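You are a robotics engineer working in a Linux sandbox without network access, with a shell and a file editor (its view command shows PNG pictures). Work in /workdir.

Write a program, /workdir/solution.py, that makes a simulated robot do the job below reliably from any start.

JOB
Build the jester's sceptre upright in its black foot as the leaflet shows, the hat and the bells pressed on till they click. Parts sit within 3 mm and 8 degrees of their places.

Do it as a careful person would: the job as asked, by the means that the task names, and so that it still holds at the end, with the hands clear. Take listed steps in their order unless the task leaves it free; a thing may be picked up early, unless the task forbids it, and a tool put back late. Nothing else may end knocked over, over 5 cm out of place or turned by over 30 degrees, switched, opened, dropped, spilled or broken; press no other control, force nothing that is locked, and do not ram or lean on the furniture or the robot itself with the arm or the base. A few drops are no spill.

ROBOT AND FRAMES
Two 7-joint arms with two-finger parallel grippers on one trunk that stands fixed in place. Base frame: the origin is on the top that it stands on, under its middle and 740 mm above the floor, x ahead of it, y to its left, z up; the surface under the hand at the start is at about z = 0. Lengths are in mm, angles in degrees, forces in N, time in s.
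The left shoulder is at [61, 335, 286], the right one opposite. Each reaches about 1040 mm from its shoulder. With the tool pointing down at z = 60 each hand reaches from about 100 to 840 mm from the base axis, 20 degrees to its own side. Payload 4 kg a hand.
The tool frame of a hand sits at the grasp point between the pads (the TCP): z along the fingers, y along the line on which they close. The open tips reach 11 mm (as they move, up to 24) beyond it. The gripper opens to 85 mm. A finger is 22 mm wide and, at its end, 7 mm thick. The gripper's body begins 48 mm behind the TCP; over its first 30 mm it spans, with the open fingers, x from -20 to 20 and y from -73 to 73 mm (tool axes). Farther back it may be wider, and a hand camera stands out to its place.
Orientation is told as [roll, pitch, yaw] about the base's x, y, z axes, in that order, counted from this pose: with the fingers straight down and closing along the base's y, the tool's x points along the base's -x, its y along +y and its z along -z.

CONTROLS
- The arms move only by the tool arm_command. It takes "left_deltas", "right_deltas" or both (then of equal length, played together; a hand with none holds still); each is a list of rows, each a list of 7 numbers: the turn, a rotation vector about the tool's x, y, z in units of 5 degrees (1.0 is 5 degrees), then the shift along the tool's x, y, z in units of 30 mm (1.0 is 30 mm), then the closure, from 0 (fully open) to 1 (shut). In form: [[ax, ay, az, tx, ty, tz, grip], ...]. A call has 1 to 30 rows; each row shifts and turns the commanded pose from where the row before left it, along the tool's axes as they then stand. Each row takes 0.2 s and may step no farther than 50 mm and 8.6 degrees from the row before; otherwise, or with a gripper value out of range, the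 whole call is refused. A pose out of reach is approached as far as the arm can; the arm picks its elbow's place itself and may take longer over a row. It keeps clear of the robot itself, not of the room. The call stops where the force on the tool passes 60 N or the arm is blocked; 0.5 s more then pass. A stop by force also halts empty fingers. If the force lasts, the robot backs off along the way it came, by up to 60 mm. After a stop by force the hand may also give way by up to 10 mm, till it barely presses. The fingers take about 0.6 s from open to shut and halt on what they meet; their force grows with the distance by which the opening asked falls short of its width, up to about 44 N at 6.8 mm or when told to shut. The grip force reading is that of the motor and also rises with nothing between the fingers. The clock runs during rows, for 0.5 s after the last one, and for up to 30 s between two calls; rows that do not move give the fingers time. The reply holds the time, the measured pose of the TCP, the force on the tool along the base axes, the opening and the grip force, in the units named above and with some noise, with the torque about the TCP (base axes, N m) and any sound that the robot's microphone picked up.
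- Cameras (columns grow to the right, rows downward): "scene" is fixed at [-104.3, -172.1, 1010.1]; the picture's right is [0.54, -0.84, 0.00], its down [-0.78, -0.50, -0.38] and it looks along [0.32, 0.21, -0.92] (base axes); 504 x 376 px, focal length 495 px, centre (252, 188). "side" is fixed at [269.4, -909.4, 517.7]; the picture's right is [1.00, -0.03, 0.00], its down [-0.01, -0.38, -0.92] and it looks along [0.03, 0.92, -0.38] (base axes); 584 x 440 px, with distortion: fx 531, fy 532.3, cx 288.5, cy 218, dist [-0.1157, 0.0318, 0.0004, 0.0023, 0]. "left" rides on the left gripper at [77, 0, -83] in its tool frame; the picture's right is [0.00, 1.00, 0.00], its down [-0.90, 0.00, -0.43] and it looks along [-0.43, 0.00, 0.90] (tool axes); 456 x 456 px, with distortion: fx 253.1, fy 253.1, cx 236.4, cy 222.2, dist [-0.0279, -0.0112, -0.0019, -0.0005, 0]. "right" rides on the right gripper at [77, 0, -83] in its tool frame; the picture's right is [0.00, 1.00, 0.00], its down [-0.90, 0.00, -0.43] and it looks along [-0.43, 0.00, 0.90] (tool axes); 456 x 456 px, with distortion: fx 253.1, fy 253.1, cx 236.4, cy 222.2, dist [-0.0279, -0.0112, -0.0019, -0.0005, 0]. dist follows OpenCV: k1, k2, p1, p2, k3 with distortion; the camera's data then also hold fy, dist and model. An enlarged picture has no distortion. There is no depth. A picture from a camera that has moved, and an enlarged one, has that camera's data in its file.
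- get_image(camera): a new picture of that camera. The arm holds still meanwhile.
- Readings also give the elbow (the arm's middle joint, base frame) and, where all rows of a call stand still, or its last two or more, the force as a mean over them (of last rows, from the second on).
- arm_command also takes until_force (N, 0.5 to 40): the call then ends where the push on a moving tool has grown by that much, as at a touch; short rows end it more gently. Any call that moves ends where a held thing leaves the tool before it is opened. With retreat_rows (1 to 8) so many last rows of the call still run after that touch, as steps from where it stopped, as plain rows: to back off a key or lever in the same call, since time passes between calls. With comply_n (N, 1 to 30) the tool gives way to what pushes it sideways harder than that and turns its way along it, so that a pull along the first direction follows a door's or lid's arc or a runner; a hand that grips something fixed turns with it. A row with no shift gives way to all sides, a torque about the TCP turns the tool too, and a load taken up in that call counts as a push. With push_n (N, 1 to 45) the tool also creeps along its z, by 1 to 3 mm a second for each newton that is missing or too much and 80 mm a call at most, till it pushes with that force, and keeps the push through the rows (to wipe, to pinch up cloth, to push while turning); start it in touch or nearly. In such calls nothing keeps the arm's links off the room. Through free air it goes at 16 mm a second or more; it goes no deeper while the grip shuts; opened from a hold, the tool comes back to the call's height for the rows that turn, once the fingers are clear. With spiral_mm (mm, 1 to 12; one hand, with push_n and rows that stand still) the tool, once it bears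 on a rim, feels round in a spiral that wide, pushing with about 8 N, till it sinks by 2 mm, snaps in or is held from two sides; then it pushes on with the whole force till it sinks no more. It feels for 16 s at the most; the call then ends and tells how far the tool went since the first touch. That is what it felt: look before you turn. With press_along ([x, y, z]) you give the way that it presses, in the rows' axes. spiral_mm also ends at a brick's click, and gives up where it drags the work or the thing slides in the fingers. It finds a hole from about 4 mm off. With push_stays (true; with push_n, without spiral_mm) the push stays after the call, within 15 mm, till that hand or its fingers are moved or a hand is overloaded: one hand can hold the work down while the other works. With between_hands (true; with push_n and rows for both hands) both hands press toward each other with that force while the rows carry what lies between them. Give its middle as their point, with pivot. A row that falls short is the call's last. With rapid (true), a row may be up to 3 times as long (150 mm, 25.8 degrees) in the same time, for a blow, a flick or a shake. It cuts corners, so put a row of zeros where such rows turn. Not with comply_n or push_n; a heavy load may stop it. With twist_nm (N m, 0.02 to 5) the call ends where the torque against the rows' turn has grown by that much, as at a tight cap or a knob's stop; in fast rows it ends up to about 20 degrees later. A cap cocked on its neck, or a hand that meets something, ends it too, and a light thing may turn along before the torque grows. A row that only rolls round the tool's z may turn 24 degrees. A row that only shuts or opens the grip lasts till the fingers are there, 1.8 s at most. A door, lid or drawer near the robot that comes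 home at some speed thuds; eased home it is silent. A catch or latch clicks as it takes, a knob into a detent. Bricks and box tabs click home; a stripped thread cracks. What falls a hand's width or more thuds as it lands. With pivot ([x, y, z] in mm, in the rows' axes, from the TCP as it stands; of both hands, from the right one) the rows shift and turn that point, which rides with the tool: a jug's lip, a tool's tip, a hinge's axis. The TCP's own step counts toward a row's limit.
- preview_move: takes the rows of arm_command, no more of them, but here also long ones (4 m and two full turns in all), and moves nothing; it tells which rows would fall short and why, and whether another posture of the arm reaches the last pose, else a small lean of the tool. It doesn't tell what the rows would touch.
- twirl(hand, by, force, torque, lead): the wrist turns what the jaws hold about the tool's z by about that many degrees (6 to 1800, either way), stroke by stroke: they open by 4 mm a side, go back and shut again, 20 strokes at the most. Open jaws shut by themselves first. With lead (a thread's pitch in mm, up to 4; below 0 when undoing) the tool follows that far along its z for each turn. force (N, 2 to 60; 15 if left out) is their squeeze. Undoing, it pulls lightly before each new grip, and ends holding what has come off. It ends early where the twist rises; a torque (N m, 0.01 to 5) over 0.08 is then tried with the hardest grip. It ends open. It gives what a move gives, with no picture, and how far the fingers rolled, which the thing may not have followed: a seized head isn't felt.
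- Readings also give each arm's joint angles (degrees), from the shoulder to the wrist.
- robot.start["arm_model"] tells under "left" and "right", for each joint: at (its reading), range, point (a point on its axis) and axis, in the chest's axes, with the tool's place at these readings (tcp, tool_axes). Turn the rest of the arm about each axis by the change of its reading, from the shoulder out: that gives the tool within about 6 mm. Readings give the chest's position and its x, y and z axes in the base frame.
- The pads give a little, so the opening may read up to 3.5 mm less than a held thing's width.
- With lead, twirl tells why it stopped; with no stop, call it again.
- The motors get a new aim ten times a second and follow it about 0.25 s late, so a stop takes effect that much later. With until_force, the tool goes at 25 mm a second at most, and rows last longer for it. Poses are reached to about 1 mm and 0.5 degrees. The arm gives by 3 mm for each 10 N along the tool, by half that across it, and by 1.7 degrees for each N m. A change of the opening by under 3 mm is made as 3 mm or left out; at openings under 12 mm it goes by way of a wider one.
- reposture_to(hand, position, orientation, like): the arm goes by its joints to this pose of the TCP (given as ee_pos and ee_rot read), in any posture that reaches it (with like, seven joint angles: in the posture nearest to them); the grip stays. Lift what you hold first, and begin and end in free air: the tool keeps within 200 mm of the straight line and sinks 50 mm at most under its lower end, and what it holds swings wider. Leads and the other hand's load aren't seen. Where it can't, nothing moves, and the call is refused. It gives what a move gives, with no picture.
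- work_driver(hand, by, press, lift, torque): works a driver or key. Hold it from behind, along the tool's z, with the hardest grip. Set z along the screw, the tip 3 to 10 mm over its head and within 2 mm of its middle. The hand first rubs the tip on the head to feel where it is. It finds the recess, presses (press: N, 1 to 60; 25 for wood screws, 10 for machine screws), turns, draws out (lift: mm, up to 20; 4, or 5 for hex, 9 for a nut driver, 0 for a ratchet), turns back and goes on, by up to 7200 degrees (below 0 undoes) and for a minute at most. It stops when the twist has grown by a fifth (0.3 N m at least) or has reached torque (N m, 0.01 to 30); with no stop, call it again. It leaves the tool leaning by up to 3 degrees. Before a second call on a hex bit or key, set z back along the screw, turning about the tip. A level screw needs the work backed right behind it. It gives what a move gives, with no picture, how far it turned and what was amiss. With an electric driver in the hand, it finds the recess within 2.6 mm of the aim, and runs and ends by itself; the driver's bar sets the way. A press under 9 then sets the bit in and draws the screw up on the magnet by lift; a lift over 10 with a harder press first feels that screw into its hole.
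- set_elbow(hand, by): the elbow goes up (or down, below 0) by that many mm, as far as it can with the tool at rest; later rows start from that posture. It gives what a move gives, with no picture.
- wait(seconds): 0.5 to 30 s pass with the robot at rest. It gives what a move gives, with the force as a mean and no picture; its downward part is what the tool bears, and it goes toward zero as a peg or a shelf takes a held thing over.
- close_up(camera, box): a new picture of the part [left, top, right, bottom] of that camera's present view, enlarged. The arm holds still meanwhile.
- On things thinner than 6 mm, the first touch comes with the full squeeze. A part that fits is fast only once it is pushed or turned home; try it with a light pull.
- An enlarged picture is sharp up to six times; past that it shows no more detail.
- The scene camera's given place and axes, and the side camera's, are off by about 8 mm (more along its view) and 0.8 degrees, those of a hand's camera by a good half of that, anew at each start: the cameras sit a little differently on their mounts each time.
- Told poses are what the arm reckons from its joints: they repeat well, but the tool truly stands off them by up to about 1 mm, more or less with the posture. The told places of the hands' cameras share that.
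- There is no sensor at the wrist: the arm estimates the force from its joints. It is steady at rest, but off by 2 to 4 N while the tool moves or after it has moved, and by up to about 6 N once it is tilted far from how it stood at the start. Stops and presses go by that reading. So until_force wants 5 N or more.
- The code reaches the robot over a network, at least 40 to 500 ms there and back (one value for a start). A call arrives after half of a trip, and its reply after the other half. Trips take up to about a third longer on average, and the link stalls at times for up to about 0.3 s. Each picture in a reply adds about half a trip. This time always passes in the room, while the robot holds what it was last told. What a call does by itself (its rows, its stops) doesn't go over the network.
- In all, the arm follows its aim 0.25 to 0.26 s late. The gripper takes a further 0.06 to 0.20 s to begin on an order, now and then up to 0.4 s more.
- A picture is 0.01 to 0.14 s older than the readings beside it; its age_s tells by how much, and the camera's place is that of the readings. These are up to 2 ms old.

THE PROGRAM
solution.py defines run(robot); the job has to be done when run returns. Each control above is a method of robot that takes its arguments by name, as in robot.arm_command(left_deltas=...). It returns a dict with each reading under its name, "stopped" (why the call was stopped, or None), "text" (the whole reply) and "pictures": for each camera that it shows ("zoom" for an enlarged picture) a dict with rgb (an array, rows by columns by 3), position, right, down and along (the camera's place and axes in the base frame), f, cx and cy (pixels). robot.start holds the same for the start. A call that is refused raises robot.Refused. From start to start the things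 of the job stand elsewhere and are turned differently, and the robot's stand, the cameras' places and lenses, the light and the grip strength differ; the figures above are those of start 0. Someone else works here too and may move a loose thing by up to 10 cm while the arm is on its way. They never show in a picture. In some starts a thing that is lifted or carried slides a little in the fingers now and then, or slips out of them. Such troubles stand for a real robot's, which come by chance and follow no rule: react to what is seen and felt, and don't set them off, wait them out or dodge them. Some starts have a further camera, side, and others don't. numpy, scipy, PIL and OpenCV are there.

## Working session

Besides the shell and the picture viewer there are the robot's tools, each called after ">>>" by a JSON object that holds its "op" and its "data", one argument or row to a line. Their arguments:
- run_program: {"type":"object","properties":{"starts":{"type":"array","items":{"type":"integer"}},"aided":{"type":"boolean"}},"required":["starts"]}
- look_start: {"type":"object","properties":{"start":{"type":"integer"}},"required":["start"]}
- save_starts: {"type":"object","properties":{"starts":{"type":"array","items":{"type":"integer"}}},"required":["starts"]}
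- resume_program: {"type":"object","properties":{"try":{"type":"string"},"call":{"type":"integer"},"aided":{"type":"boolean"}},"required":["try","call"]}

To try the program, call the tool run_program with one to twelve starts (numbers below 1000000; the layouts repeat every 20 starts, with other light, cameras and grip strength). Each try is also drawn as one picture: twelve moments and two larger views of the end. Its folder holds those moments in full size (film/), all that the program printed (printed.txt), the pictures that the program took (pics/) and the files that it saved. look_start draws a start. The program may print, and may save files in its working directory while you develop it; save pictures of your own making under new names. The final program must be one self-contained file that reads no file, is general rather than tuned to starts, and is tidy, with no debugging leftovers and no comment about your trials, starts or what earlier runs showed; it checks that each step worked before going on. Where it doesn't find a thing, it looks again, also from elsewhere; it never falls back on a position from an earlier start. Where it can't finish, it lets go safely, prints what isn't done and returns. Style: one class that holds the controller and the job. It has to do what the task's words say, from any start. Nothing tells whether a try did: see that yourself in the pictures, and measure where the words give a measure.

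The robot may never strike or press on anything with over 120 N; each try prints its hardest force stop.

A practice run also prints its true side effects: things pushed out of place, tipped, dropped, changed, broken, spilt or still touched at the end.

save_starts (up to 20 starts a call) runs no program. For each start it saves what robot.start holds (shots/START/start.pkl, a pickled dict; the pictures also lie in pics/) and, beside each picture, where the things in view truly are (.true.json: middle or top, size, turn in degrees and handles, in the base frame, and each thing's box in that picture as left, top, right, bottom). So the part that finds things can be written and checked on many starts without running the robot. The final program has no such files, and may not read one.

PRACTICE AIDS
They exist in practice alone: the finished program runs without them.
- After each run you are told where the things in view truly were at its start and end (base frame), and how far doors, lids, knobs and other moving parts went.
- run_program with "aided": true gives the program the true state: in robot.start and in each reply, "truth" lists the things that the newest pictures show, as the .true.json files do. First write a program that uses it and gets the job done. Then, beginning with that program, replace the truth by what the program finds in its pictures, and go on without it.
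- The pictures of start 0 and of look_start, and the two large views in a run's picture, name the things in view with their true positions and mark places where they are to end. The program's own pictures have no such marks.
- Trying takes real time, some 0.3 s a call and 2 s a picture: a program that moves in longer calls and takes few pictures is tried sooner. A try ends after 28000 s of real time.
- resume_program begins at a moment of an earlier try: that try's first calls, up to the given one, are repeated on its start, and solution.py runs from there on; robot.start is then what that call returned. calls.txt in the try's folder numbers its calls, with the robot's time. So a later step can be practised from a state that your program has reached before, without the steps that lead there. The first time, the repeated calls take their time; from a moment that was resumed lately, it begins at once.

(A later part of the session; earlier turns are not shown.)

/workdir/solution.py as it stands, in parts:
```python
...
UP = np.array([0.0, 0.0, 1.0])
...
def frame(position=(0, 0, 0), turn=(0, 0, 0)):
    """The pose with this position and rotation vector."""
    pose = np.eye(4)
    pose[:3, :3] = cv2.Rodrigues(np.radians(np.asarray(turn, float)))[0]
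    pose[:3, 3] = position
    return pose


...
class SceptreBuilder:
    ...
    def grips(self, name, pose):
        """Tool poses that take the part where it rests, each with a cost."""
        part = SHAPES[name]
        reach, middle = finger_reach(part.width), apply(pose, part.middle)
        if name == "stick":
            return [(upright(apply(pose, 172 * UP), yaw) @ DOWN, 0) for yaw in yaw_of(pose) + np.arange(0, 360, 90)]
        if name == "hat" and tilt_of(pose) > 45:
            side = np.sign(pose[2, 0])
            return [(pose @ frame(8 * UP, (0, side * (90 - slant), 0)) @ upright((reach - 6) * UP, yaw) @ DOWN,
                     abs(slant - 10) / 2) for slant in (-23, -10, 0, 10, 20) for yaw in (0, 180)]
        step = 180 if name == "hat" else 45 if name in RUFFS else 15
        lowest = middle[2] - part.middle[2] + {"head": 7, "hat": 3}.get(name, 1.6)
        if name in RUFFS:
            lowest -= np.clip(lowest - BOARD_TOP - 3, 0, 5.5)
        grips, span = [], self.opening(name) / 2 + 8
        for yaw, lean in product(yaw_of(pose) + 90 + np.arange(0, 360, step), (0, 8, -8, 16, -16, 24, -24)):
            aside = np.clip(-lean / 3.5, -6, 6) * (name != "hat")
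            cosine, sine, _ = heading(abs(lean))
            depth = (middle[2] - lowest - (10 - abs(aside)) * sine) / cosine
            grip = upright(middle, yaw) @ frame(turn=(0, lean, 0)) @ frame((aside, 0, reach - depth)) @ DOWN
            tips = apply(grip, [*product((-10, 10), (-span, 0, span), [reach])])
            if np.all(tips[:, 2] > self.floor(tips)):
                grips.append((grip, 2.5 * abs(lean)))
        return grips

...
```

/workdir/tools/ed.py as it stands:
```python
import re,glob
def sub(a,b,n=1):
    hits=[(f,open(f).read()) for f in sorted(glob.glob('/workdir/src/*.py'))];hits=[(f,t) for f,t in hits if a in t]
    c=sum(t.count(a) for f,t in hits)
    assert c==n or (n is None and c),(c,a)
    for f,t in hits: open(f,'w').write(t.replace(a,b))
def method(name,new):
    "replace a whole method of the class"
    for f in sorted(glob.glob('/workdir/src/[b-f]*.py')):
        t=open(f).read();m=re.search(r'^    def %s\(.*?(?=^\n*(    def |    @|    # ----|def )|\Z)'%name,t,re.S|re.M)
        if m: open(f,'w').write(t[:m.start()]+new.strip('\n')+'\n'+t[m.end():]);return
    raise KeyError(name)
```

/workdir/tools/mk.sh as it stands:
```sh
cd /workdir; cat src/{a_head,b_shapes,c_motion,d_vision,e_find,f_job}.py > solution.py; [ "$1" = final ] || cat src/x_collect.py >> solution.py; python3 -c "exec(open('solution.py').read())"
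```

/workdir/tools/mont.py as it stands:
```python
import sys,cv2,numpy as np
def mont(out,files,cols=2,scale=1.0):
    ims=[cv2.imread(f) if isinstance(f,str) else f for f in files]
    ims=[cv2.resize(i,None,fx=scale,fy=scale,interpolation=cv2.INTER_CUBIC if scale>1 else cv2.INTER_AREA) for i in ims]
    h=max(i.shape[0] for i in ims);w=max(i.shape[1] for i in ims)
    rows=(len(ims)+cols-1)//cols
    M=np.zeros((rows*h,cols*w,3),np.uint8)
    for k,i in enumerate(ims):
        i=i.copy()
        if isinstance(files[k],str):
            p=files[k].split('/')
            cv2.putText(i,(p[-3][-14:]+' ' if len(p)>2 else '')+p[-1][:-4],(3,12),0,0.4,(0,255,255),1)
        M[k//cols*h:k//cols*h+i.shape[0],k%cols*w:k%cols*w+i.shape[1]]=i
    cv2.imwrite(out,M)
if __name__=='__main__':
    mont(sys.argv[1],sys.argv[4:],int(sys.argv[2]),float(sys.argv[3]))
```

View /workdir/tmp/a.png

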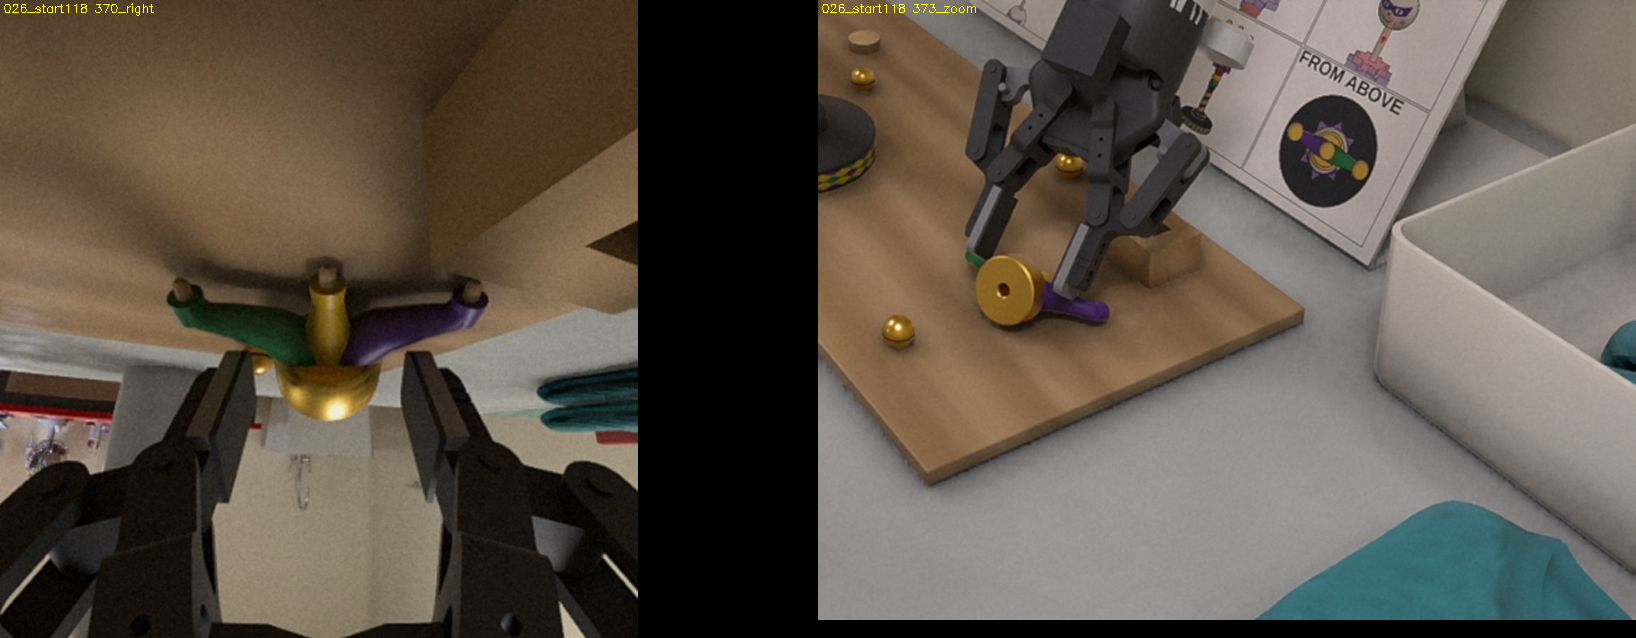

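```bash
cd /workdir; cat > tmp/e.py <<'EOF'
exec(open('/workdir/tools/ed.py').read())
sub("pose @ frame(8 * UP, (0, side * (90 - slant), 0))","pose @ frame(6.5 * UP, (0, side * (90 - slant), 0))")
EOF
python3 tmp/e.py; bash tools/mk.sh final; awk 'length>120' solution.py | wc -l; md5sum solution.py; rm -rf src_v6; cp -r src src_v6
```

```text
0
7998bbc97073e3f6f4963362d3f406e0  solution.py
```

>>> {"op": "run_program", "data": {
  "starts": [124,125,126,127,128,129,130,131,132,133,134,135]
}}

```text
start 124: the program ran to its end; ended at 827 s after 566 calls; force stops 0; side effects: none; picture: runs/027_start124/film.png
truly, at the start (base frame, mm): striped stick middle [318.0, -235.0, 117.0], turned -90.0 degrees; green bead middle [177.0, 105.0, 19.0], turned -168.0 degrees; yellow bead middle [163.0, 184.0, 19.0], turned 144.0 degrees; red bead middle [241.0, 117.0, 19.0], turned -90.0 degrees; large lilac ruff middle [308.0, 90.0, 23.0], turned -90.0 degrees; small pink ruff middle [298.0, 180.0, 23.0], turned -90.0 degrees; jester head middle [308.0, -20.0, 30.0], turned -90.0 degrees; jester hat middle [313.0, -158.0, 23.0], turned -41.0 degrees; gold bell middle [227.0, -136.0, 19.0], turned -54.0 degrees; gold bell middle [198.0, -175.0, 19.0], turned -90.0 degrees; gold bell middle [177.0, -140.0, 19.0], turned 24.0 degrees; sceptre leaflet middle [520.0, -63.0, 133.0], turned -89.0 degrees; teal painting t-shirt middle [470.0, -514.0, 36.0], its own corners (two of the hem, then the upper outer ends) [[549.0, -510.0, 5.0], [477.0, -518.0, 5.0], [421.0, -416.0, 5.0], [525.0, -591.0, 5.0]], the middle of its top edge [386.0, -491.0, 9.0], 20% lying open; shirt basket middle [473.0, -505.0, 45.0], turned 90.0 degrees; sceptre work board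 middle [243.0, -20.0, 18.0], turned -90.0 degrees; folded teal t-shirt middle [213.0, -555.0, 31.0], turned -89.0 degrees
truly, at the end (base frame, mm): striped stick middle [198.0, -20.0, 123.0], turned -90.0 degrees; green bead middle [198.0, -19.0, 119.0], turned -169.0 degrees; yellow bead middle [199.0, -19.0, 134.0], turned 151.0 degrees; red bead middle [198.0, -19.0, 150.0], turned -84.0 degrees; large lilac ruff middle [198.0, -19.0, 162.0], turned -90.0 degrees; small pink ruff middle [199.0, -19.0, 169.0], turned -90.0 degrees; jester head middle [198.0, -19.0, 191.0], turned -91.0 degrees; jester hat middle [198.0, -20.0, 236.0], turned -89.0 degrees; gold bell middle [198.0, -20.0, 263.0], turned -54.0 degrees; gold bell middle [199.0, -60.0, 258.0], turned -90.0 degrees; gold bell middle [198.0, 20.0, 258.0], turned -20.0 degrees; folded teal t-shirt middle [213.0, -555.0, 31.0], turned -89.0 degrees; folded teal t-shirt middle [223.0, -551.0, 10.0], turned -91.0 degrees; red tape gun middle [87.0, -786.0, 29.0], turned 10.0 degrees; teal painting t-shirt middle [470.0, -514.0, 36.0], its own corners (two of the hem, then the upper outer ends) [[549.0, -510.0, 5.0], [477.0, -518.0, 5.0], [421.0, -416.0, 5.0], [525.0, -591.0, 5.0]], the middle of its top edge [386.0, -491.0, 9.0], 20% lying open; shirt basket middle [473.0, -505.0, 45.0], turned 90.0 degrees
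The sceptre is built.

start 125: the program ran to its end; ended at 725 s after 516 calls; force stops 0; side effects: none; picture: runs/027_start125/film.png
truly, at the start (base frame, mm): striped stick middle [418.0, -335.0, 117.0], turned -90.0 degrees; green bead middle [356.0, -322.0, 19.0], turned 20.0 degrees; yellow bead middle [269.0, 84.0, 19.0], turned -46.0 degrees; red bead middle [309.0, 34.0, 19.0], turned 115.0 degrees; large lilac ruff middle [408.0, -10.0, 23.0], turned -90.0 degrees; small pink ruff middle [398.0, 80.0, 23.0], turned -90.0 degrees; jester head middle [431.0, -127.0, 30.0], turned 59.0 degrees; jester hat middle [388.0, -235.0, 36.0], turned -90.0 degrees; gold bell middle [269.0, -226.0, 19.0], turned -112.0 degrees; gold bell middle [429.0, -199.0, 19.0], turned 8.0 degrees; gold bell middle [267.0, -29.0, 19.0], turned -162.0 degrees; sceptre leaflet middle [609.0, -167.0, 133.0], turned -87.0 degrees; sceptre work board middle [343.0, -120.0, 18.0], turned -90.0 degrees; iron foot middle [298.0, -120.0, 26.0], turned -90.0 degrees; teal painting t-shirt middle [570.0, -614.0, 36.0], its own corners (two of the hem, then the upper outer ends) [[649.0, -609.0, 5.0], [577.0, -618.0, 5.0], [521.0, -516.0, 5.0], [625.0, -691.0, 5.0]], the middle of its top edge [486.0, -591.0, 9.0], 20% lying open; shirt basket middle [573.0, -605.0, 45.0], turned 90.0 degrees
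truly, at the end (base frame, mm): striped stick middle [298.0, -120.0, 123.0], turned -90.0 degrees; green bead middle [298.0, -120.0, 119.0], turned 15.0 degrees; yellow bead middle [298.0, -120.0, 134.0], turned -49.0 degrees; red bead middle [298.0, -120.0, 150.0], turned 109.0 degrees; large lilac ruff middle [297.0, -120.0, 162.0], turned -90.0 degrees; small pink ruff middle [297.0, -120.0, 169.0], turned -90.0 degrees; jester head middle [298.0, -120.0, 191.0], turned -90.0 degrees; jester hat middle [298.0, -120.0, 236.0], turned -90.0 degrees; gold bell middle [298.0, -80.0, 258.0], turned -126.0 degrees; gold bell middle [298.0, -120.0, 263.0], turned 9.0 degrees; gold bell middle [298.0, -160.0, 258.0], turned -177.0 degrees; folded teal t-shirt middle [313.0, -655.0, 31.0], turned -89.0 degrees; folded teal t-shirt middle [323.0, -651.0, 10.0], turned -91.0 degrees; red tape gun middle [187.0, -886.0, 29.0], turned 10.0 degrees; teal painting t-shirt middle [570.0, -614.0, 36.0], its own corners (two of the hem, then the upper outer ends) [[649.0, -609.0, 5.0], [577.0, -618.0, 5.0], [521.0, -516.0, 5.0], [625.0, -691.0, 5.0]], the middle of its top edge [486.0, -591.0, 9.0], 20% lying open; shirt basket middle [573.0, -605.0, 45.0], turned 90.0 degrees
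The sceptre is built.

start 126: the program ran to its end; ended at 674 s after 508 calls; force stops 0; side effects: none; picture: runs/027_start126/film.png
truly, at the start (base frame, mm): striped stick middle [368.0, -185.0, 117.0], turned -90.0 degrees; green bead middle [203.0, 123.0, 19.0], turned 22.0 degrees; yellow bead middle [224.0, 176.0, 19.0], turned -176.0 degrees; red bead middle [265.0, -58.0, 19.0], turned 166.0 degrees; large lilac ruff middle [358.0, 140.0, 23.0], turned -90.0 degrees; small pink ruff middle [348.0, 230.0, 23.0], turned -90.0 degrees; jester head middle [348.0, 3.0, 30.0], turned 88.0 degrees; jester hat middle [338.0, -85.0, 36.0], turned -90.0 degrees; gold bell middle [219.0, -109.0, 19.0], turned 38.0 degrees; gold bell middle [293.0, -139.0, 19.0], turned 178.0 degrees; gold bell middle [209.0, -149.0, 19.0], turned 95.0 degrees; sceptre leaflet middle [549.0, -6.0, 133.0], turned -87.0 degrees; teal painting t-shirt middle [520.0, -464.0, 36.0], its own corners (two of the hem, then the upper outer ends) [[599.0, -460.0, 5.0], [527.0, -468.0, 5.0], [471.0, -366.0, 5.0], [575.0, -541.0, 5.0]], the middle of its top edge [436.0, -441.0, 9.0], 20% lying open; shirt basket middle [523.0, -455.0, 45.0], turned 90.0 degrees; sceptre work board middle [293.0, 30.0, 18.0], turned -90.0 degrees; iron foot middle [248.0, 30.0, 26.0], turned -90.0 degrees
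truly, at the end (base frame, mm): striped stick middle [248.0, 30.0, 123.0], turned -90.0 degrees; green bead middle [249.0, 31.0, 119.0], turned 16.0 degrees; yellow bead middle [248.0, 31.0, 134.0], turned -177.0 degrees; red bead middle [248.0, 31.0, 150.0], turned 160.0 degrees; large lilac ruff middle [248.0, 31.0, 162.0], turned -91.0 degrees; small pink ruff middle [248.0, 31.0, 169.0], turned -91.0 degrees; jester head middle [248.0, 31.0, 191.0], turned -89.0 degrees; jester hat middle [248.0, 30.0, 236.0], turned -91.0 degrees; gold bell middle [248.0, 30.0, 263.0], turned 37.0 degrees; gold bell middle [249.0, 70.0, 258.0], turned 178.0 degrees; gold bell middle [247.0, -10.0, 258.0], turned 51.0 degrees; folded teal t-shirt middle [263.0, -505.0, 31.0], turned -89.0 degrees; red tape gun middle [137.0, -736.0, 29.0], turned 10.0 degrees; folded teal t-shirt middle [273.0, -501.0, 10.0], turned -91.0 degrees; teal painting t-shirt middle [520.0, -464.0, 36.0], its own corners (two of the hem, then the upper outer ends) [[599.0, -460.0, 5.0], [527.0, -468.0, 5.0], [471.0, -366.0, 5.0], [575.0, -541.0, 5.0]], the middle of its top edge [436.0, -441.0, 9.0], 20% lying open; brown carton left top flap middle [228.0, -910.0, 8.0], turned to 0.0 degrees (shut 90.0, open 0.0)
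truly, parts that move: brown carton left top flap turns from 90 (shut) to 0 (open) degrees: 0 at the start, 0 to 0 on the way, 0 at the end
The sceptre is built.

start 127: the program ran to its end; ended at 731 s after 532 calls; force stops 0; side effects: none; picture: runs/027_start127/film.png
truly, at the start (base frame, mm): striped stick middle [318.0, -235.0, 117.0], turned -90.0 degrees; green bead middle [199.0, 99.0, 19.0], turned -100.0 degrees; yellow bead middle [193.0, 167.0, 19.0], turned 135.0 degrees; red bead middle [250.0, 77.0, 19.0], turned 104.0 degrees; large lilac ruff middle [308.0, 90.0, 23.0], turned -90.0 degrees; small pink ruff middle [298.0, 180.0, 23.0], turned -90.0 degrees; jester head middle [308.0, -20.0, 30.0], turned -90.0 degrees; jester hat middle [326.0, -147.0, 23.0], turned -11.0 degrees; gold bell middle [203.0, -169.0, 19.0], turned 88.0 degrees; gold bell middle [238.0, -156.0, 19.0], turned 70.0 degrees; gold bell middle [157.0, -121.0, 19.0], turned -148.0 degrees; sceptre leaflet middle [512.0, -68.0, 133.0], turned -91.0 degrees; sceptre work board middle [243.0, -20.0, 18.0], turned -90.0 degrees; teal painting t-shirt middle [470.0, -514.0, 36.0], its own corners (two of the hem, then the upper outer ends) [[549.0, -510.0, 5.0], [477.0, -518.0, 5.0], [421.0, -416.0, 5.0], [525.0, -591.0, 5.0]], the middle of its top edge [386.0, -491.0, 9.0], 20% lying open; shirt basket middle [473.0, -505.0, 45.0], turned 90.0 degrees; iron foot middle [198.0, -20.0, 26.0], turned -90.0 degrees
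truly, at the end (base frame, mm): striped stick middle [198.0, -20.0, 123.0], turned -90.0 degrees; green bead middle [199.0, -19.0, 119.0], turned -105.0 degrees; yellow bead middle [198.0, -19.0, 134.0], turned 131.0 degrees; red bead middle [198.0, -19.0, 150.0], turned 108.0 degrees; large lilac ruff middle [199.0, -19.0, 162.0], turned -90.0 degrees; small pink ruff middle [198.0, -19.0, 169.0], turned -89.0 degrees; jester head middle [198.0, -19.0, 191.0], turned -90.0 degrees; jester hat middle [198.0, -20.0, 237.0], turned -90.0 degrees; gold bell middle [198.0, 20.0, 259.0], turned 117.0 degrees; gold bell middle [198.0, -60.0, 259.0], turned 10.0 degrees; gold bell middle [198.0, -20.0, 264.0], turned -147.0 degrees; folded teal t-shirt middle [213.0, -555.0, 31.0], turned -89.0 degrees; folded teal t-shirt middle [223.0, -551.0, 10.0], turned -91.0 degrees; red tape gun middle [87.0, -786.0, 29.0], turned 10.0 degrees; teal painting t-shirt middle [470.0, -514.0, 36.0], its own corners (two of the hem, then the upper outer ends) [[549.0, -510.0, 5.0], [477.0, -518.0, 5.0], [421.0, -416.0, 5.0], [525.0, -591.0, 5.0]], the middle of its top edge [386.0, -491.0, 9.0], 20% lying open; shirt basket middle [473.0, -505.0, 45.0], turned 90.0 degrees
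The sceptre is built.

start 128: the program ran to its end; ended at 869 s after 632 calls; force stops 0; side effects: none; picture: runs/027_start128/film.png
truly, at the start (base frame, mm): striped stick middle [368.0, -185.0, 117.0], turned -90.0 degrees; green bead middle [223.0, 156.0, 19.0], turned 31.0 degrees; yellow bead middle [302.0, 109.0, 19.0], turned 80.0 degrees; red bead middle [291.0, 167.0, 19.0], turned -90.0 degrees; large lilac ruff middle [358.0, 140.0, 23.0], turned -90.0 degrees; small pink ruff middle [348.0, 230.0, 23.0], turned -90.0 degrees; jester head middle [358.0, 30.0, 30.0], turned -90.0 degrees; jester hat middle [338.0, -85.0, 36.0], turned -90.0 degrees; gold bell middle [296.0, -138.0, 19.0], turned -21.0 degrees; gold bell middle [280.0, -177.0, 19.0], turned -9.0 degrees; gold bell middle [208.0, -126.0, 19.0], turned -178.0 degrees; sceptre leaflet middle [559.0, 61.0, 133.0], turned -94.0 degrees; teal painting t-shirt middle [520.0, -464.0, 36.0], its own corners (two of the hem, then the upper outer ends) [[599.0, -460.0, 5.0], [527.0, -468.0, 5.0], [471.0, -366.0, 5.0], [575.0, -541.0, 5.0]], the middle of its top edge [436.0, -441.0, 9.0], 20% lying open; shirt basket middle [523.0, -455.0, 45.0], turned 90.0 degrees; sceptre work board middle [293.0, 30.0, 18.0], turned -90.0 degrees; iron foot middle [248.0, 30.0, 26.0], turned -90.0 degrees
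truly, at the end (base frame, mm): striped stick middle [248.0, 30.0, 123.0], turned -92.0 degrees; green bead middle [248.0, 30.0, 119.0], turned 20.0 degrees; yellow bead middle [248.0, 29.0, 134.0], turned 76.0 degrees; red bead middle [248.0, 30.0, 150.0], turned -95.0 degrees; large lilac ruff middle [248.0, 30.0, 162.0], turned -89.0 degrees; small pink ruff middle [248.0, 30.0, 169.0], turned -90.0 degrees; jester head middle [248.0, 30.0, 191.0], turned -89.0 degrees; jester hat middle [248.0, 30.0, 236.0], turned -90.0 degrees; gold bell middle [100.0, 188.0, 7.0], turned 90.0 degrees; gold bell middle [248.0, 30.0, 263.0], turned -8.0 degrees; gold bell middle [248.0, 70.0, 258.0], turned 121.0 degrees; folded teal t-shirt middle [263.0, -505.0, 31.0], turned -89.0 degrees; red tape gun middle [137.0, -736.0, 29.0], turned 10.0 degrees; folded teal t-shirt middle [273.0, -501.0, 10.0], turned -91.0 degrees; teal painting t-shirt middle [520.0, -464.0, 36.0], its own corners (two of the hem, then the upper outer ends) [[599.0, -460.0, 5.0], [527.0, -468.0, 5.0], [471.0, -366.0, 5.0], [575.0, -541.0, 5.0]], the middle of its top edge [436.0, -441.0, 9.0], 20% lying open; brown carton left top flap middle [228.0, -910.0, 8.0], turned to 0.0 degrees (shut 90.0, open 0.0)
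truly, parts that move: brown carton left top flap turns from 90 (shut) to 0 (open) degrees: 0 at the start, 0 to 0 on the way, 0 at the end
Trouble: the bell 3 slipped out of the fingers
Trouble: the bell 3 did not click
Trouble: the bell 3 did not click
Trouble: the bell 3 did not click
Trouble: the bell 3 did not click
Trouble: the bell 3 did not click
Trouble: the bell 3 did not click
Not done: bell 3

start 129: the program ran to its end; ended at 904 s after 566 calls; force stops 0; side effects: none; picture: runs/027_start129/film.png
truly, at the start (base frame, mm): striped stick middle [418.0, -285.0, 117.0], turned -90.0 degrees; green bead middle [351.0, 12.0, 19.0], turned 173.0 degrees; yellow bead middle [294.0, -172.0, 19.0], turned -177.0 degrees; red bead middle [271.0, -234.0, 19.0], turned -155.0 degrees; large lilac ruff middle [408.0, 40.0, 23.0], turned -90.0 degrees; small pink ruff middle [398.0, 130.0, 23.0], turned -90.0 degrees; jester head middle [394.0, -45.0, 30.0], turned -166.0 degrees; jester hat middle [415.0, -220.0, 23.0], turned -16.0 degrees; gold bell middle [365.0, -144.0, 19.0], turned -9.0 degrees; gold bell middle [337.0, -218.0, 19.0], turned -18.0 degrees; gold bell middle [298.0, -275.0, 19.0], turned -90.0 degrees; teal painting t-shirt middle [570.0, -564.0, 36.0], its own corners (two of the hem, then the upper outer ends) [[649.0, -560.0, 5.0], [577.0, -568.0, 5.0], [521.0, -466.0, 5.0], [625.0, -641.0, 5.0]], the middle of its top edge [486.0, -541.0, 9.0], 20% lying open; shirt basket middle [573.0, -555.0, 45.0], turned 90.0 degrees; folded teal t-shirt middle [313.0, -605.0, 31.0], turned -89.0 degrees; folded teal t-shirt middle [323.0, -601.0, 10.0], turned -91.0 degrees; sceptre leaflet middle [621.0, -63.0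, 133.0], turned -86.0 degrees
truly, at the end (base frame, mm): striped stick middle [298.0, -70.0, 123.0], turned -90.0 degrees; green bead middle [298.0, -70.0, 119.0], turned -178.0 degrees; yellow bead middle [297.0, -70.0, 134.0], turned -178.0 degrees; red bead middle [297.0, -70.0, 150.0], turned -156.0 degrees; large lilac ruff middle [297.0, -70.0, 162.0], turned -89.0 degrees; small pink ruff middle [297.0, -70.0, 169.0], turned -89.0 degrees; jester head middle [297.0, -70.0, 191.0], turned -88.0 degrees; jester hat middle [298.0, -70.0, 236.0], turned -90.0 degrees; gold bell middle [298.0, -110.0, 258.0], turned -24.0 degrees; gold bell middle [298.0, -70.0, 263.0], turned -16.0 degrees; gold bell middle [298.0, -30.0, 258.0], turned -29.0 degrees; folded teal t-shirt middle [313.0, -605.0, 31.0], turned -89.0 degrees; folded teal t-shirt middle [323.0, -601.0, 10.0], turned -91.0 degrees; red tape gun middle [187.0, -836.0, 29.0], turned 10.0 degrees; teal painting t-shirt middle [570.0, -564.0, 36.0], its own corners (two of the hem, then the upper outer ends) [[649.0, -560.0, 5.0], [577.0, -568.0, 5.0], [521.0, -466.0, 5.0], [625.0, -641.0, 5.0]], the middle of its top edge [486.0, -541.0, 9.0], 20% lying open
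The sceptre is built.

start 130: the program ran to its end; ended at 856 s after 553 calls; force stops 0; side effects: none; picture: runs/027_start130/film.png
truly, at the start (base frame, mm): striped stick middle [318.0, -335.0, 117.0], turned -90.0 degrees; green bead middle [188.0, -15.0, 19.0], turned -90.0 degrees; yellow bead middle [210.0, 47.0, 19.0], turned -90.0 degrees; red bead middle [303.0, -69.0, 19.0], turned 3.0 degrees; large lilac ruff middle [308.0, -10.0, 23.0], turned -90.0 degrees; small pink ruff middle [298.0, 80.0, 23.0], turned -90.0 degrees; jester head middle [174.0, -231.0, 30.0], turned 39.0 degrees; jester hat middle [324.0, -227.0, 23.0], turned -121.0 degrees; gold bell middle [227.0, -44.0, 19.0], turned -56.0 degrees; gold bell middle [247.0, -318.0, 19.0], turned 70.0 degrees; gold bell middle [198.0, -325.0, 19.0], turned -90.0 degrees; sceptre leaflet middle [522.0, -192.0, 133.0], turned -87.0 degrees; teal painting t-shirt middle [470.0, -614.0, 36.0], its own corners (two of the hem, then the upper outer ends) [[549.0, -610.0, 5.0], [477.0, -618.0, 5.0], [421.0, -516.0, 5.0], [525.0, -691.0, 5.0]], the middle of its top edge [386.0, -591.0, 9.0], 20% lying open; shirt basket middle [473.0, -605.0, 45.0], turned 90.0 degrees; sceptre work board middle [243.0, -120.0, 18.0], turned -90.0 degrees; iron foot middle [198.0, -120.0, 26.0], turned -90.0 degrees
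truly, at the end (base frame, mm): striped stick middle [198.0, -120.0, 123.0], turned -90.0 degrees; green bead middle [198.0, -119.0, 119.0], turned -82.0 degrees; yellow bead middle [197.0, -120.0, 134.0], turned -83.0 degrees; red bead middle [198.0, -120.0, 150.0], turned 8.0 degrees; large lilac ruff middle [197.0, -120.0, 162.0], turned -91.0 degrees; small pink ruff middle [198.0, -119.0, 169.0], turned -91.0 degrees; jester head middle [197.0, -120.0, 191.0], turned -90.0 degrees; jester hat middle [198.0, -120.0, 236.0], turned -90.0 degrees; gold bell middle [197.0, -160.0, 258.0], turned -41.0 degrees; gold bell middle [198.0, -80.0, 258.0], turned 72.0 degrees; gold bell middle [198.0, -120.0, 263.0], turned -90.0 degrees; folded teal t-shirt middle [213.0, -655.0, 31.0], turned -89.0 degrees; folded teal t-shirt middle [223.0, -651.0, 10.0], turned -91.0 degrees; teal painting t-shirt middle [470.0, -614.0, 36.0], its own corners (two of the hem, then the upper outer ends) [[549.0, -610.0, 5.0], [477.0, -618.0, 5.0], [421.0, -516.0, 5.0], [525.0, -691.0, 5.0]], the middle of its top edge [386.0, -591.0, 9.0], 20% lying open; shirt basket middle [473.0, -605.0, 45.0], turned 90.0 degrees; red tape gun middle [87.0, -886.0, 29.0], turned 10.0 degrees
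Trouble: the left hand finds no clear way
The sceptre is built.

start 131: the program ran to its end; ended at 827 s after 551 calls; force stops 0; side effects: none; picture: runs/027_start131/film.png
truly, at the start (base frame, mm): striped stick middle [368.0, -285.0, 117.0], turned -90.0 degrees; green bead middle [259.0, 117.0, 19.0], turned 14.0 degrees; yellow bead middle [210.0, 83.0, 19.0], turned -88.0 degrees; red bead middle [291.0, 67.0, 19.0], turned -90.0 degrees; large lilac ruff middle [358.0, 40.0, 23.0], turned -90.0 degrees; small pink ruff middle [348.0, 130.0, 23.0], turned -90.0 degrees; jester head middle [359.0, -38.0, 30.0], turned 52.0 degrees; jester hat middle [338.0, -185.0, 36.0], turned -90.0 degrees; gold bell middle [281.0, -215.0, 19.0], turned -118.0 degrees; gold bell middle [221.0, -210.0, 19.0], turned -59.0 degrees; gold bell middle [262.0, -149.0, 19.0], turned -28.0 degrees; sceptre leaflet middle [566.0, -159.0, 133.0], turned -87.0 degrees; sceptre work board middle [293.0, -70.0, 18.0], turned -90.0 degrees; iron foot middle [248.0, -70.0, 26.0], turned -90.0 degrees
truly, at the end (base frame, mm): striped stick middle [248.0, -70.0, 123.0], turned -90.0 degrees; green bead middle [248.0, -70.0, 119.0], turned 8.0 degrees; yellow bead middle [248.0, -69.0, 134.0], turned -86.0 degrees; red bead middle [248.0, -70.0, 150.0], turned -89.0 degrees; large lilac ruff middle [248.0, -69.0, 162.0], turned -90.0 degrees; small pink ruff middle [248.0, -69.0, 169.0], turned -90.0 degrees; jester head middle [248.0, -69.0, 191.0], turned -89.0 degrees; jester hat middle [248.0, -70.0, 236.0], turned -90.0 degrees; gold bell middle [248.0, -30.0, 258.0], turned -117.0 degrees; gold bell middle [248.0, -70.0, 263.0], turned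 -59.0 degrees; gold bell middle [248.0, -110.0, 258.0], turned 138.0 degrees; folded teal t-shirt middle [263.0, -605.0, 31.0], turned -89.0 degrees; folded teal t-shirt middle [273.0, -601.0, 10.0], turned -91.0 degrees; red tape gun middle [137.0, -836.0, 29.0], turned 10.0 degrees; teal painting t-shirt middle [520.0, -564.0, 36.0], its own corners (two of the hem, then the upper outer ends) [[599.0, -560.0, 5.0], [527.0, -568.0, 5.0], [471.0, -466.0, 5.0], [575.0, -641.0, 5.0]], the middle of its top edge [436.0, -541.0, 9.0], 20% lying open; shirt basket middle [523.0, -555.0, 45.0], turned 90.0 degrees
The sceptre is built.

start 132: the program ran to its end; ended at 903 s after 557 calls; force stops 0; side effects: none; picture: runs/027_start132/film.png
truly, at the start (base frame, mm): striped stick middle [318.0, -235.0, 117.0], turned -90.0 degrees; green bead middle [154.0, 88.0, 19.0], turned -117.0 degrees; yellow bead middle [224.0, 68.0, 19.0], turned 154.0 degrees; red bead middle [176.0, 170.0, 19.0], turned 54.0 degrees; large lilac ruff middle [308.0, 90.0, 23.0], turned -90.0 degrees; small pink ruff middle [298.0, 180.0, 23.0], turned -90.0 degrees; jester head middle [308.0, -20.0, 30.0], turned -90.0 degrees; jester hat middle [276.0, -203.0, 23.0], turned 81.0 degrees; gold bell middle [163.0, -132.0, 19.0], turned -76.0 degrees; gold bell middle [198.0, -106.0, 19.0], turned 114.0 degrees; gold bell middle [155.0, -200.0, 19.0], turned 47.0 degrees; sceptre leaflet middle [519.0, 12.0, 133.0], turned -94.0 degrees; teal painting t-shirt middle [470.0, -514.0, 36.0], its own corners (two of the hem, then the upper outer ends) [[549.0, -510.0, 5.0], [477.0, -518.0, 5.0], [421.0, -416.0, 5.0], [525.0, -591.0, 5.0]], the middle of its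 top edge [386.0, -491.0, 9.0], 20% lying open; shirt basket middle [473.0, -505.0, 45.0], turned 90.0 degrees; sceptre work board middle [243.0, -20.0, 18.0], turned -90.0 degrees; folded teal t-shirt middle [213.0, -555.0, 31.0], turned -89.0 degrees
truly, at the end (base frame, mm): striped stick middle [198.0, -20.0, 123.0], turned -90.0 degrees; green bead middle [198.0, -20.0, 119.0], turned -111.0 degrees; yellow bead middle [198.0, -20.0, 134.0], turned 152.0 degrees; red bead middle [198.0, -20.0, 150.0], turned 49.0 degrees; large lilac ruff middle [198.0, -20.0, 162.0], turned -90.0 degrees; small pink ruff middle [198.0, -20.0, 169.0], turned -89.0 degrees; jester head middle [198.0, -20.0, 191.0], turned -90.0 degrees; jester hat middle [198.0, -20.0, 236.0], turned -90.0 degrees; gold bell middle [198.0, 20.0, 258.0], turned -120.0 degrees; gold bell middle [198.0, -20.0, 263.0], turned 114.0 degrees; gold bell middle [198.0, -60.0, 258.0], turned 108.0 degrees; folded teal t-shirt middle [213.0, -555.0, 31.0], turned -89.0 degrees; folded teal t-shirt middle [223.0, -551.0, 10.0], turned -91.0 degrees; red tape gun middle [87.0, -786.0, 29.0], turned 10.0 degrees; teal painting t-shirt middle [470.0, -514.0, 36.0], its own corners (two of the hem, then the upper outer ends) [[549.0, -510.0, 5.0], [477.0, -518.0, 5.0], [421.0, -416.0, 5.0], [525.0, -591.0, 5.0]], the middle of its top edge [386.0, -491.0, 9.0], 20% lying open; shirt basket middle [473.0, -505.0, 45.0], turned 90.0 degrees
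The sceptre is built.

start 133: the program ran to its end; ended at 748 s after 506 calls; force stops 0; side effects: none; picture: runs/027_start133/film.png
truly, at the start (base frame, mm): striped stick middle [418.0, -285.0, 117.0], turned -90.0 degrees; green bead middle [281.0, 54.0, 19.0], turned -126.0 degrees; yellow bead middle [321.0, 111.0, 19.0], turned 155.0 degrees; red bead middle [341.0, 67.0, 19.0], turned -90.0 degrees; large lilac ruff middle [408.0, 40.0, 23.0], turned -90.0 degrees; small pink ruff middle [398.0, 130.0, 23.0], turned -90.0 degrees; jester head middle [432.0, -40.0, 30.0], turned 101.0 degrees; jester hat middle [350.0, -187.0, 23.0], turned -108.0 degrees; gold bell middle [330.0, -276.0, 19.0], turned 89.0 degrees; gold bell middle [279.0, -171.0, 19.0], turned -61.0 degrees; gold bell middle [273.0, -278.0, 19.0], turned 57.0 degrees; sceptre leaflet middle [606.0, -17.0, 133.0], turned -95.0 degrees; teal painting t-shirt middle [570.0, -564.0, 36.0], its own corners (two of the hem, then the upper outer ends) [[649.0, -559.0, 5.0], [577.0, -568.0, 5.0], [521.0, -466.0, 5.0], [625.0, -641.0, 5.0]], the middle of its top edge [486.0, -541.0, 9.0], 20% lying open; shirt basket middle [573.0, -555.0, 45.0], turned 90.0 degrees; folded teal t-shirt middle [313.0, -605.0, 31.0], turned -89.0 degrees; folded teal t-shirt middle [323.0, -601.0, 10.0], turned -91.0 degrees
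truly, at the end (base frame, mm): striped stick middle [298.0, -70.0, 123.0], turned -90.0 degrees; green bead middle [298.0, -70.0, 119.0], turned -132.0 degrees; yellow bead middle [298.0, -69.0, 134.0], turned 161.0 degrees; red bead middle [298.0, -70.0, 150.0], turned -96.0 degrees; large lilac ruff middle [297.0, -70.0, 162.0], turned -90.0 degrees; small pink ruff middle [297.0, -70.0, 169.0], turned -90.0 degrees; jester head middle [298.0, -70.0, 191.0], turned -90.0 degrees; jester hat middle [298.0, -70.0, 236.0], turned -90.0 degrees; gold bell middle [298.0, -30.0, 258.0], turned 58.0 degrees; gold bell middle [298.0, -110.0, 258.0], turned -76.0 degrees; gold bell middle [298.0, -70.0, 263.0], turned 57.0 degrees; folded teal t-shirt middle [313.0, -605.0, 31.0], turned -89.0 degrees; folded teal t-shirt middle [323.0, -601.0, 10.0], turned -91.0 degrees; red tape gun middle [187.0, -836.0, 29.0], turned 10.0 degrees; teal painting t-shirt middle [570.0, -564.0, 36.0], its own corners (two of the hem, then the upper outer ends) [[649.0, -559.0, 5.0], [577.0, -568.0, 5.0], [521.0, -466.0, 5.0], [625.0, -641.0, 5.0]], the middle of its top edge [486.0, -541.0, 9.0], 20% lying open
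The sceptre is built.

start 134: the program ran to its end; ended at 774 s after 552 calls; force stops 0; side effects: none; picture: runs/027_start134/film.png
truly, at the start (base frame, mm): striped stick middle [318.0, -335.0, 117.0], turned -90.0 degrees; green bead middle [169.0, -11.0, 19.0], turned 28.0 degrees; yellow bead middle [207.0, 72.0, 19.0], turned 60.0 degrees; red bead middle [241.0, 17.0, 19.0], turned -90.0 degrees; large lilac ruff middle [308.0, -10.0, 23.0], turned -90.0 degrees; small pink ruff middle [298.0, 80.0, 23.0], turned -90.0 degrees; jester head middle [323.0, -115.0, 30.0], turned 30.0 degrees; jester hat middle [310.0, -239.0, 23.0], turned -63.0 degrees; gold bell middle [239.0, -43.0, 19.0], turned -126.0 degrees; gold bell middle [247.0, -233.0, 19.0], turned 172.0 degrees; gold bell middle [188.0, -252.0, 19.0], turned -32.0 degrees; sceptre leaflet middle [514.0, -97.0, 133.0], turned -90.0 degrees; teal painting t-shirt middle [470.0, -614.0, 36.0], its own corners (two of the hem, then the upper outer ends) [[549.0, -610.0, 5.0], [477.0, -618.0, 5.0], [421.0, -516.0, 5.0], [525.0, -691.0, 5.0]], the middle of its top edge [386.0, -591.0, 9.0], 20% lying open; shirt basket middle [473.0, -605.0, 45.0], turned 90.0 degrees; folded teal t-shirt middle [213.0, -655.0, 31.0], turned -89.0 degrees; folded teal t-shirt middle [223.0, -651.0, 10.0], turned -91.0 degrees
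truly, at the end (base frame, mm): striped stick middle [198.0, -120.0, 123.0], turned -90.0 degrees; green bead middle [199.0, -120.0, 119.0], turned 23.0 degrees; yellow bead middle [199.0, -120.0, 134.0], turned 50.0 degrees; red bead middle [198.0, -120.0, 150.0], turned -94.0 degrees; large lilac ruff middle [198.0, -120.0, 162.0], turned -91.0 degrees; small pink ruff middle [198.0, -120.0, 169.0], turned -91.0 degrees; jester head middle [198.0, -120.0, 191.0], turned -90.0 degrees; jester hat middle [198.0, -120.0, 236.0], turned -90.0 degrees; gold bell middle [198.0, -160.0, 258.0], turned -95.0 degrees; gold bell middle [198.0, -80.0, 258.0], turned 157.0 degrees; gold bell middle [198.0, -120.0, 263.0], turned -33.0 degrees; folded teal t-shirt middle [213.0, -655.0, 31.0], turned -89.0 degrees; folded teal t-shirt middle [223.0, -651.0, 10.0], turned -91.0 degrees; teal painting t-shirt middle [470.0, -614.0, 36.0], its own corners (two of the hem, then the upper outer ends) [[549.0, -610.0, 5.0], [477.0, -618.0, 5.0], [421.0, -516.0, 5.0], [525.0, -691.0, 5.0]], the middle of its top edge [386.0, -591.0, 9.0], 20% lying open; shirt basket middle [473.0, -605.0, 45.0], turned 90.0 degrees; red tape gun middle [87.0, -886.0, 29.0], turned 10.0 degrees
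The sceptre is built.

start 135: the program ran to its end; ended at 758 s after 536 calls; force stops 0; side effects: none; picture: runs/027_start135/film.png
truly, at the start (base frame, mm): striped stick middle [418.0, -335.0, 117.0], turned -90.0 degrees; green bead middle [381.0, -71.0, 19.0], turned -8.0 degrees; yellow bead middle [315.0, 71.0, 19.0], turned -36.0 degrees; red bead middle [341.0, 17.0, 19.0], turned -90.0 degrees; large lilac ruff middle [408.0, -10.0, 23.0], turned -90.0 degrees; small pink ruff middle [398.0, 80.0, 23.0], turned -90.0 degrees; jester head middle [408.0, -120.0, 30.0], turned -90.0 degrees; jester hat middle [427.0, -213.0, 23.0], turned 34.0 degrees; gold bell middle [255.0, -299.0, 19.0], turned 57.0 degrees; gold bell middle [340.0, -264.0, 19.0], turned -77.0 degrees; gold bell middle [305.0, -303.0, 19.0], turned 26.0 degrees; sceptre leaflet middle [617.0, -122.0, 133.0], turned -86.0 degrees; teal painting t-shirt middle [570.0, -614.0, 36.0], its own corners (two of the hem, then the upper outer ends) [[649.0, -609.0, 5.0], [577.0, -618.0, 5.0], [521.0, -516.0, 5.0], [625.0, -691.0, 5.0]], the middle of its top edge [486.0, -591.0, 9.0], 20% lying open; shirt basket middle [573.0, -605.0, 45.0], turned 90.0 degrees; folded teal t-shirt middle [313.0, -655.0, 31.0], turned -89.0 degrees; sceptre work board middle [343.0, -120.0, 18.0], turned -90.0 degrees
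truly, at the end (base frame, mm): striped stick middle [298.0, -120.0, 123.0], turned -90.0 degrees; green bead middle [298.0, -119.0, 119.0], turned -10.0 degrees; yellow bead middle [298.0, -119.0, 134.0], turned -40.0 degrees; red bead middle [298.0, -119.0, 150.0], turned -77.0 degrees; large lilac ruff middle [298.0, -119.0, 162.0], turned -90.0 degrees; small pink ruff middle [298.0, -119.0, 169.0], turned -90.0 degrees; jester head middle [298.0, -119.0, 191.0], turned -89.0 degrees; jester hat middle [298.0, -120.0, 237.0], turned -90.0 degrees; gold bell middle [298.0, -80.0, 259.0], turned 104.0 degrees; gold bell middle [298.0, -160.0, 259.0], turned -78.0 degrees; gold bell middle [298.0, -120.0, 264.0], turned 25.0 degrees; folded teal t-shirt middle [313.0, -655.0, 31.0], turned -89.0 degrees; folded teal t-shirt middle [323.0, -651.0, 10.0], turned -91.0 degrees; red tape gun middle [187.0, -886.0, 29.0], turned 10.0 degrees; teal painting t-shirt middle [570.0, -614.0, 36.0], its own corners (two of the hem, then the upper outer ends) [[649.0, -609.0, 5.0], [577.0, -618.0, 5.0], [521.0, -516.0, 5.0], [625.0, -691.0, 5.0]], the middle of its top edge [486.0, -591.0, 9.0], 20% lying open; shirt basket middle [573.0, -605.0, 45.0], turned 90.0 degrees
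Trouble: the fingers missed the bell 1
The sceptre is built.
```

```bash
cd /workdir; P=runs/027_start128/pics; ls $P/*.png | tail -22 | xargs -n1 basename | tr '\n' ' '; python3 tools/mont.py tmp/a.png 5 0.7 $(ls $P/*.png | tail -22 | head -15)
```

```text
591_zoom.png 594_zoom.png 595_zoom.png 603_zoom.png 606_zoom.png 609_zoom.png 612_zoom.png 613_zoom.png 628_zoom.png 631_zoom.png 634_zoom.png 637_zoom.png 638_zoom.png 648_zoom.png 651_zoom.png 654_zoom.png 657_zoom.png 658_zoom.png 673_zoom.png 676_zoom.png 679_zoom.png 682_zoom.png 
```

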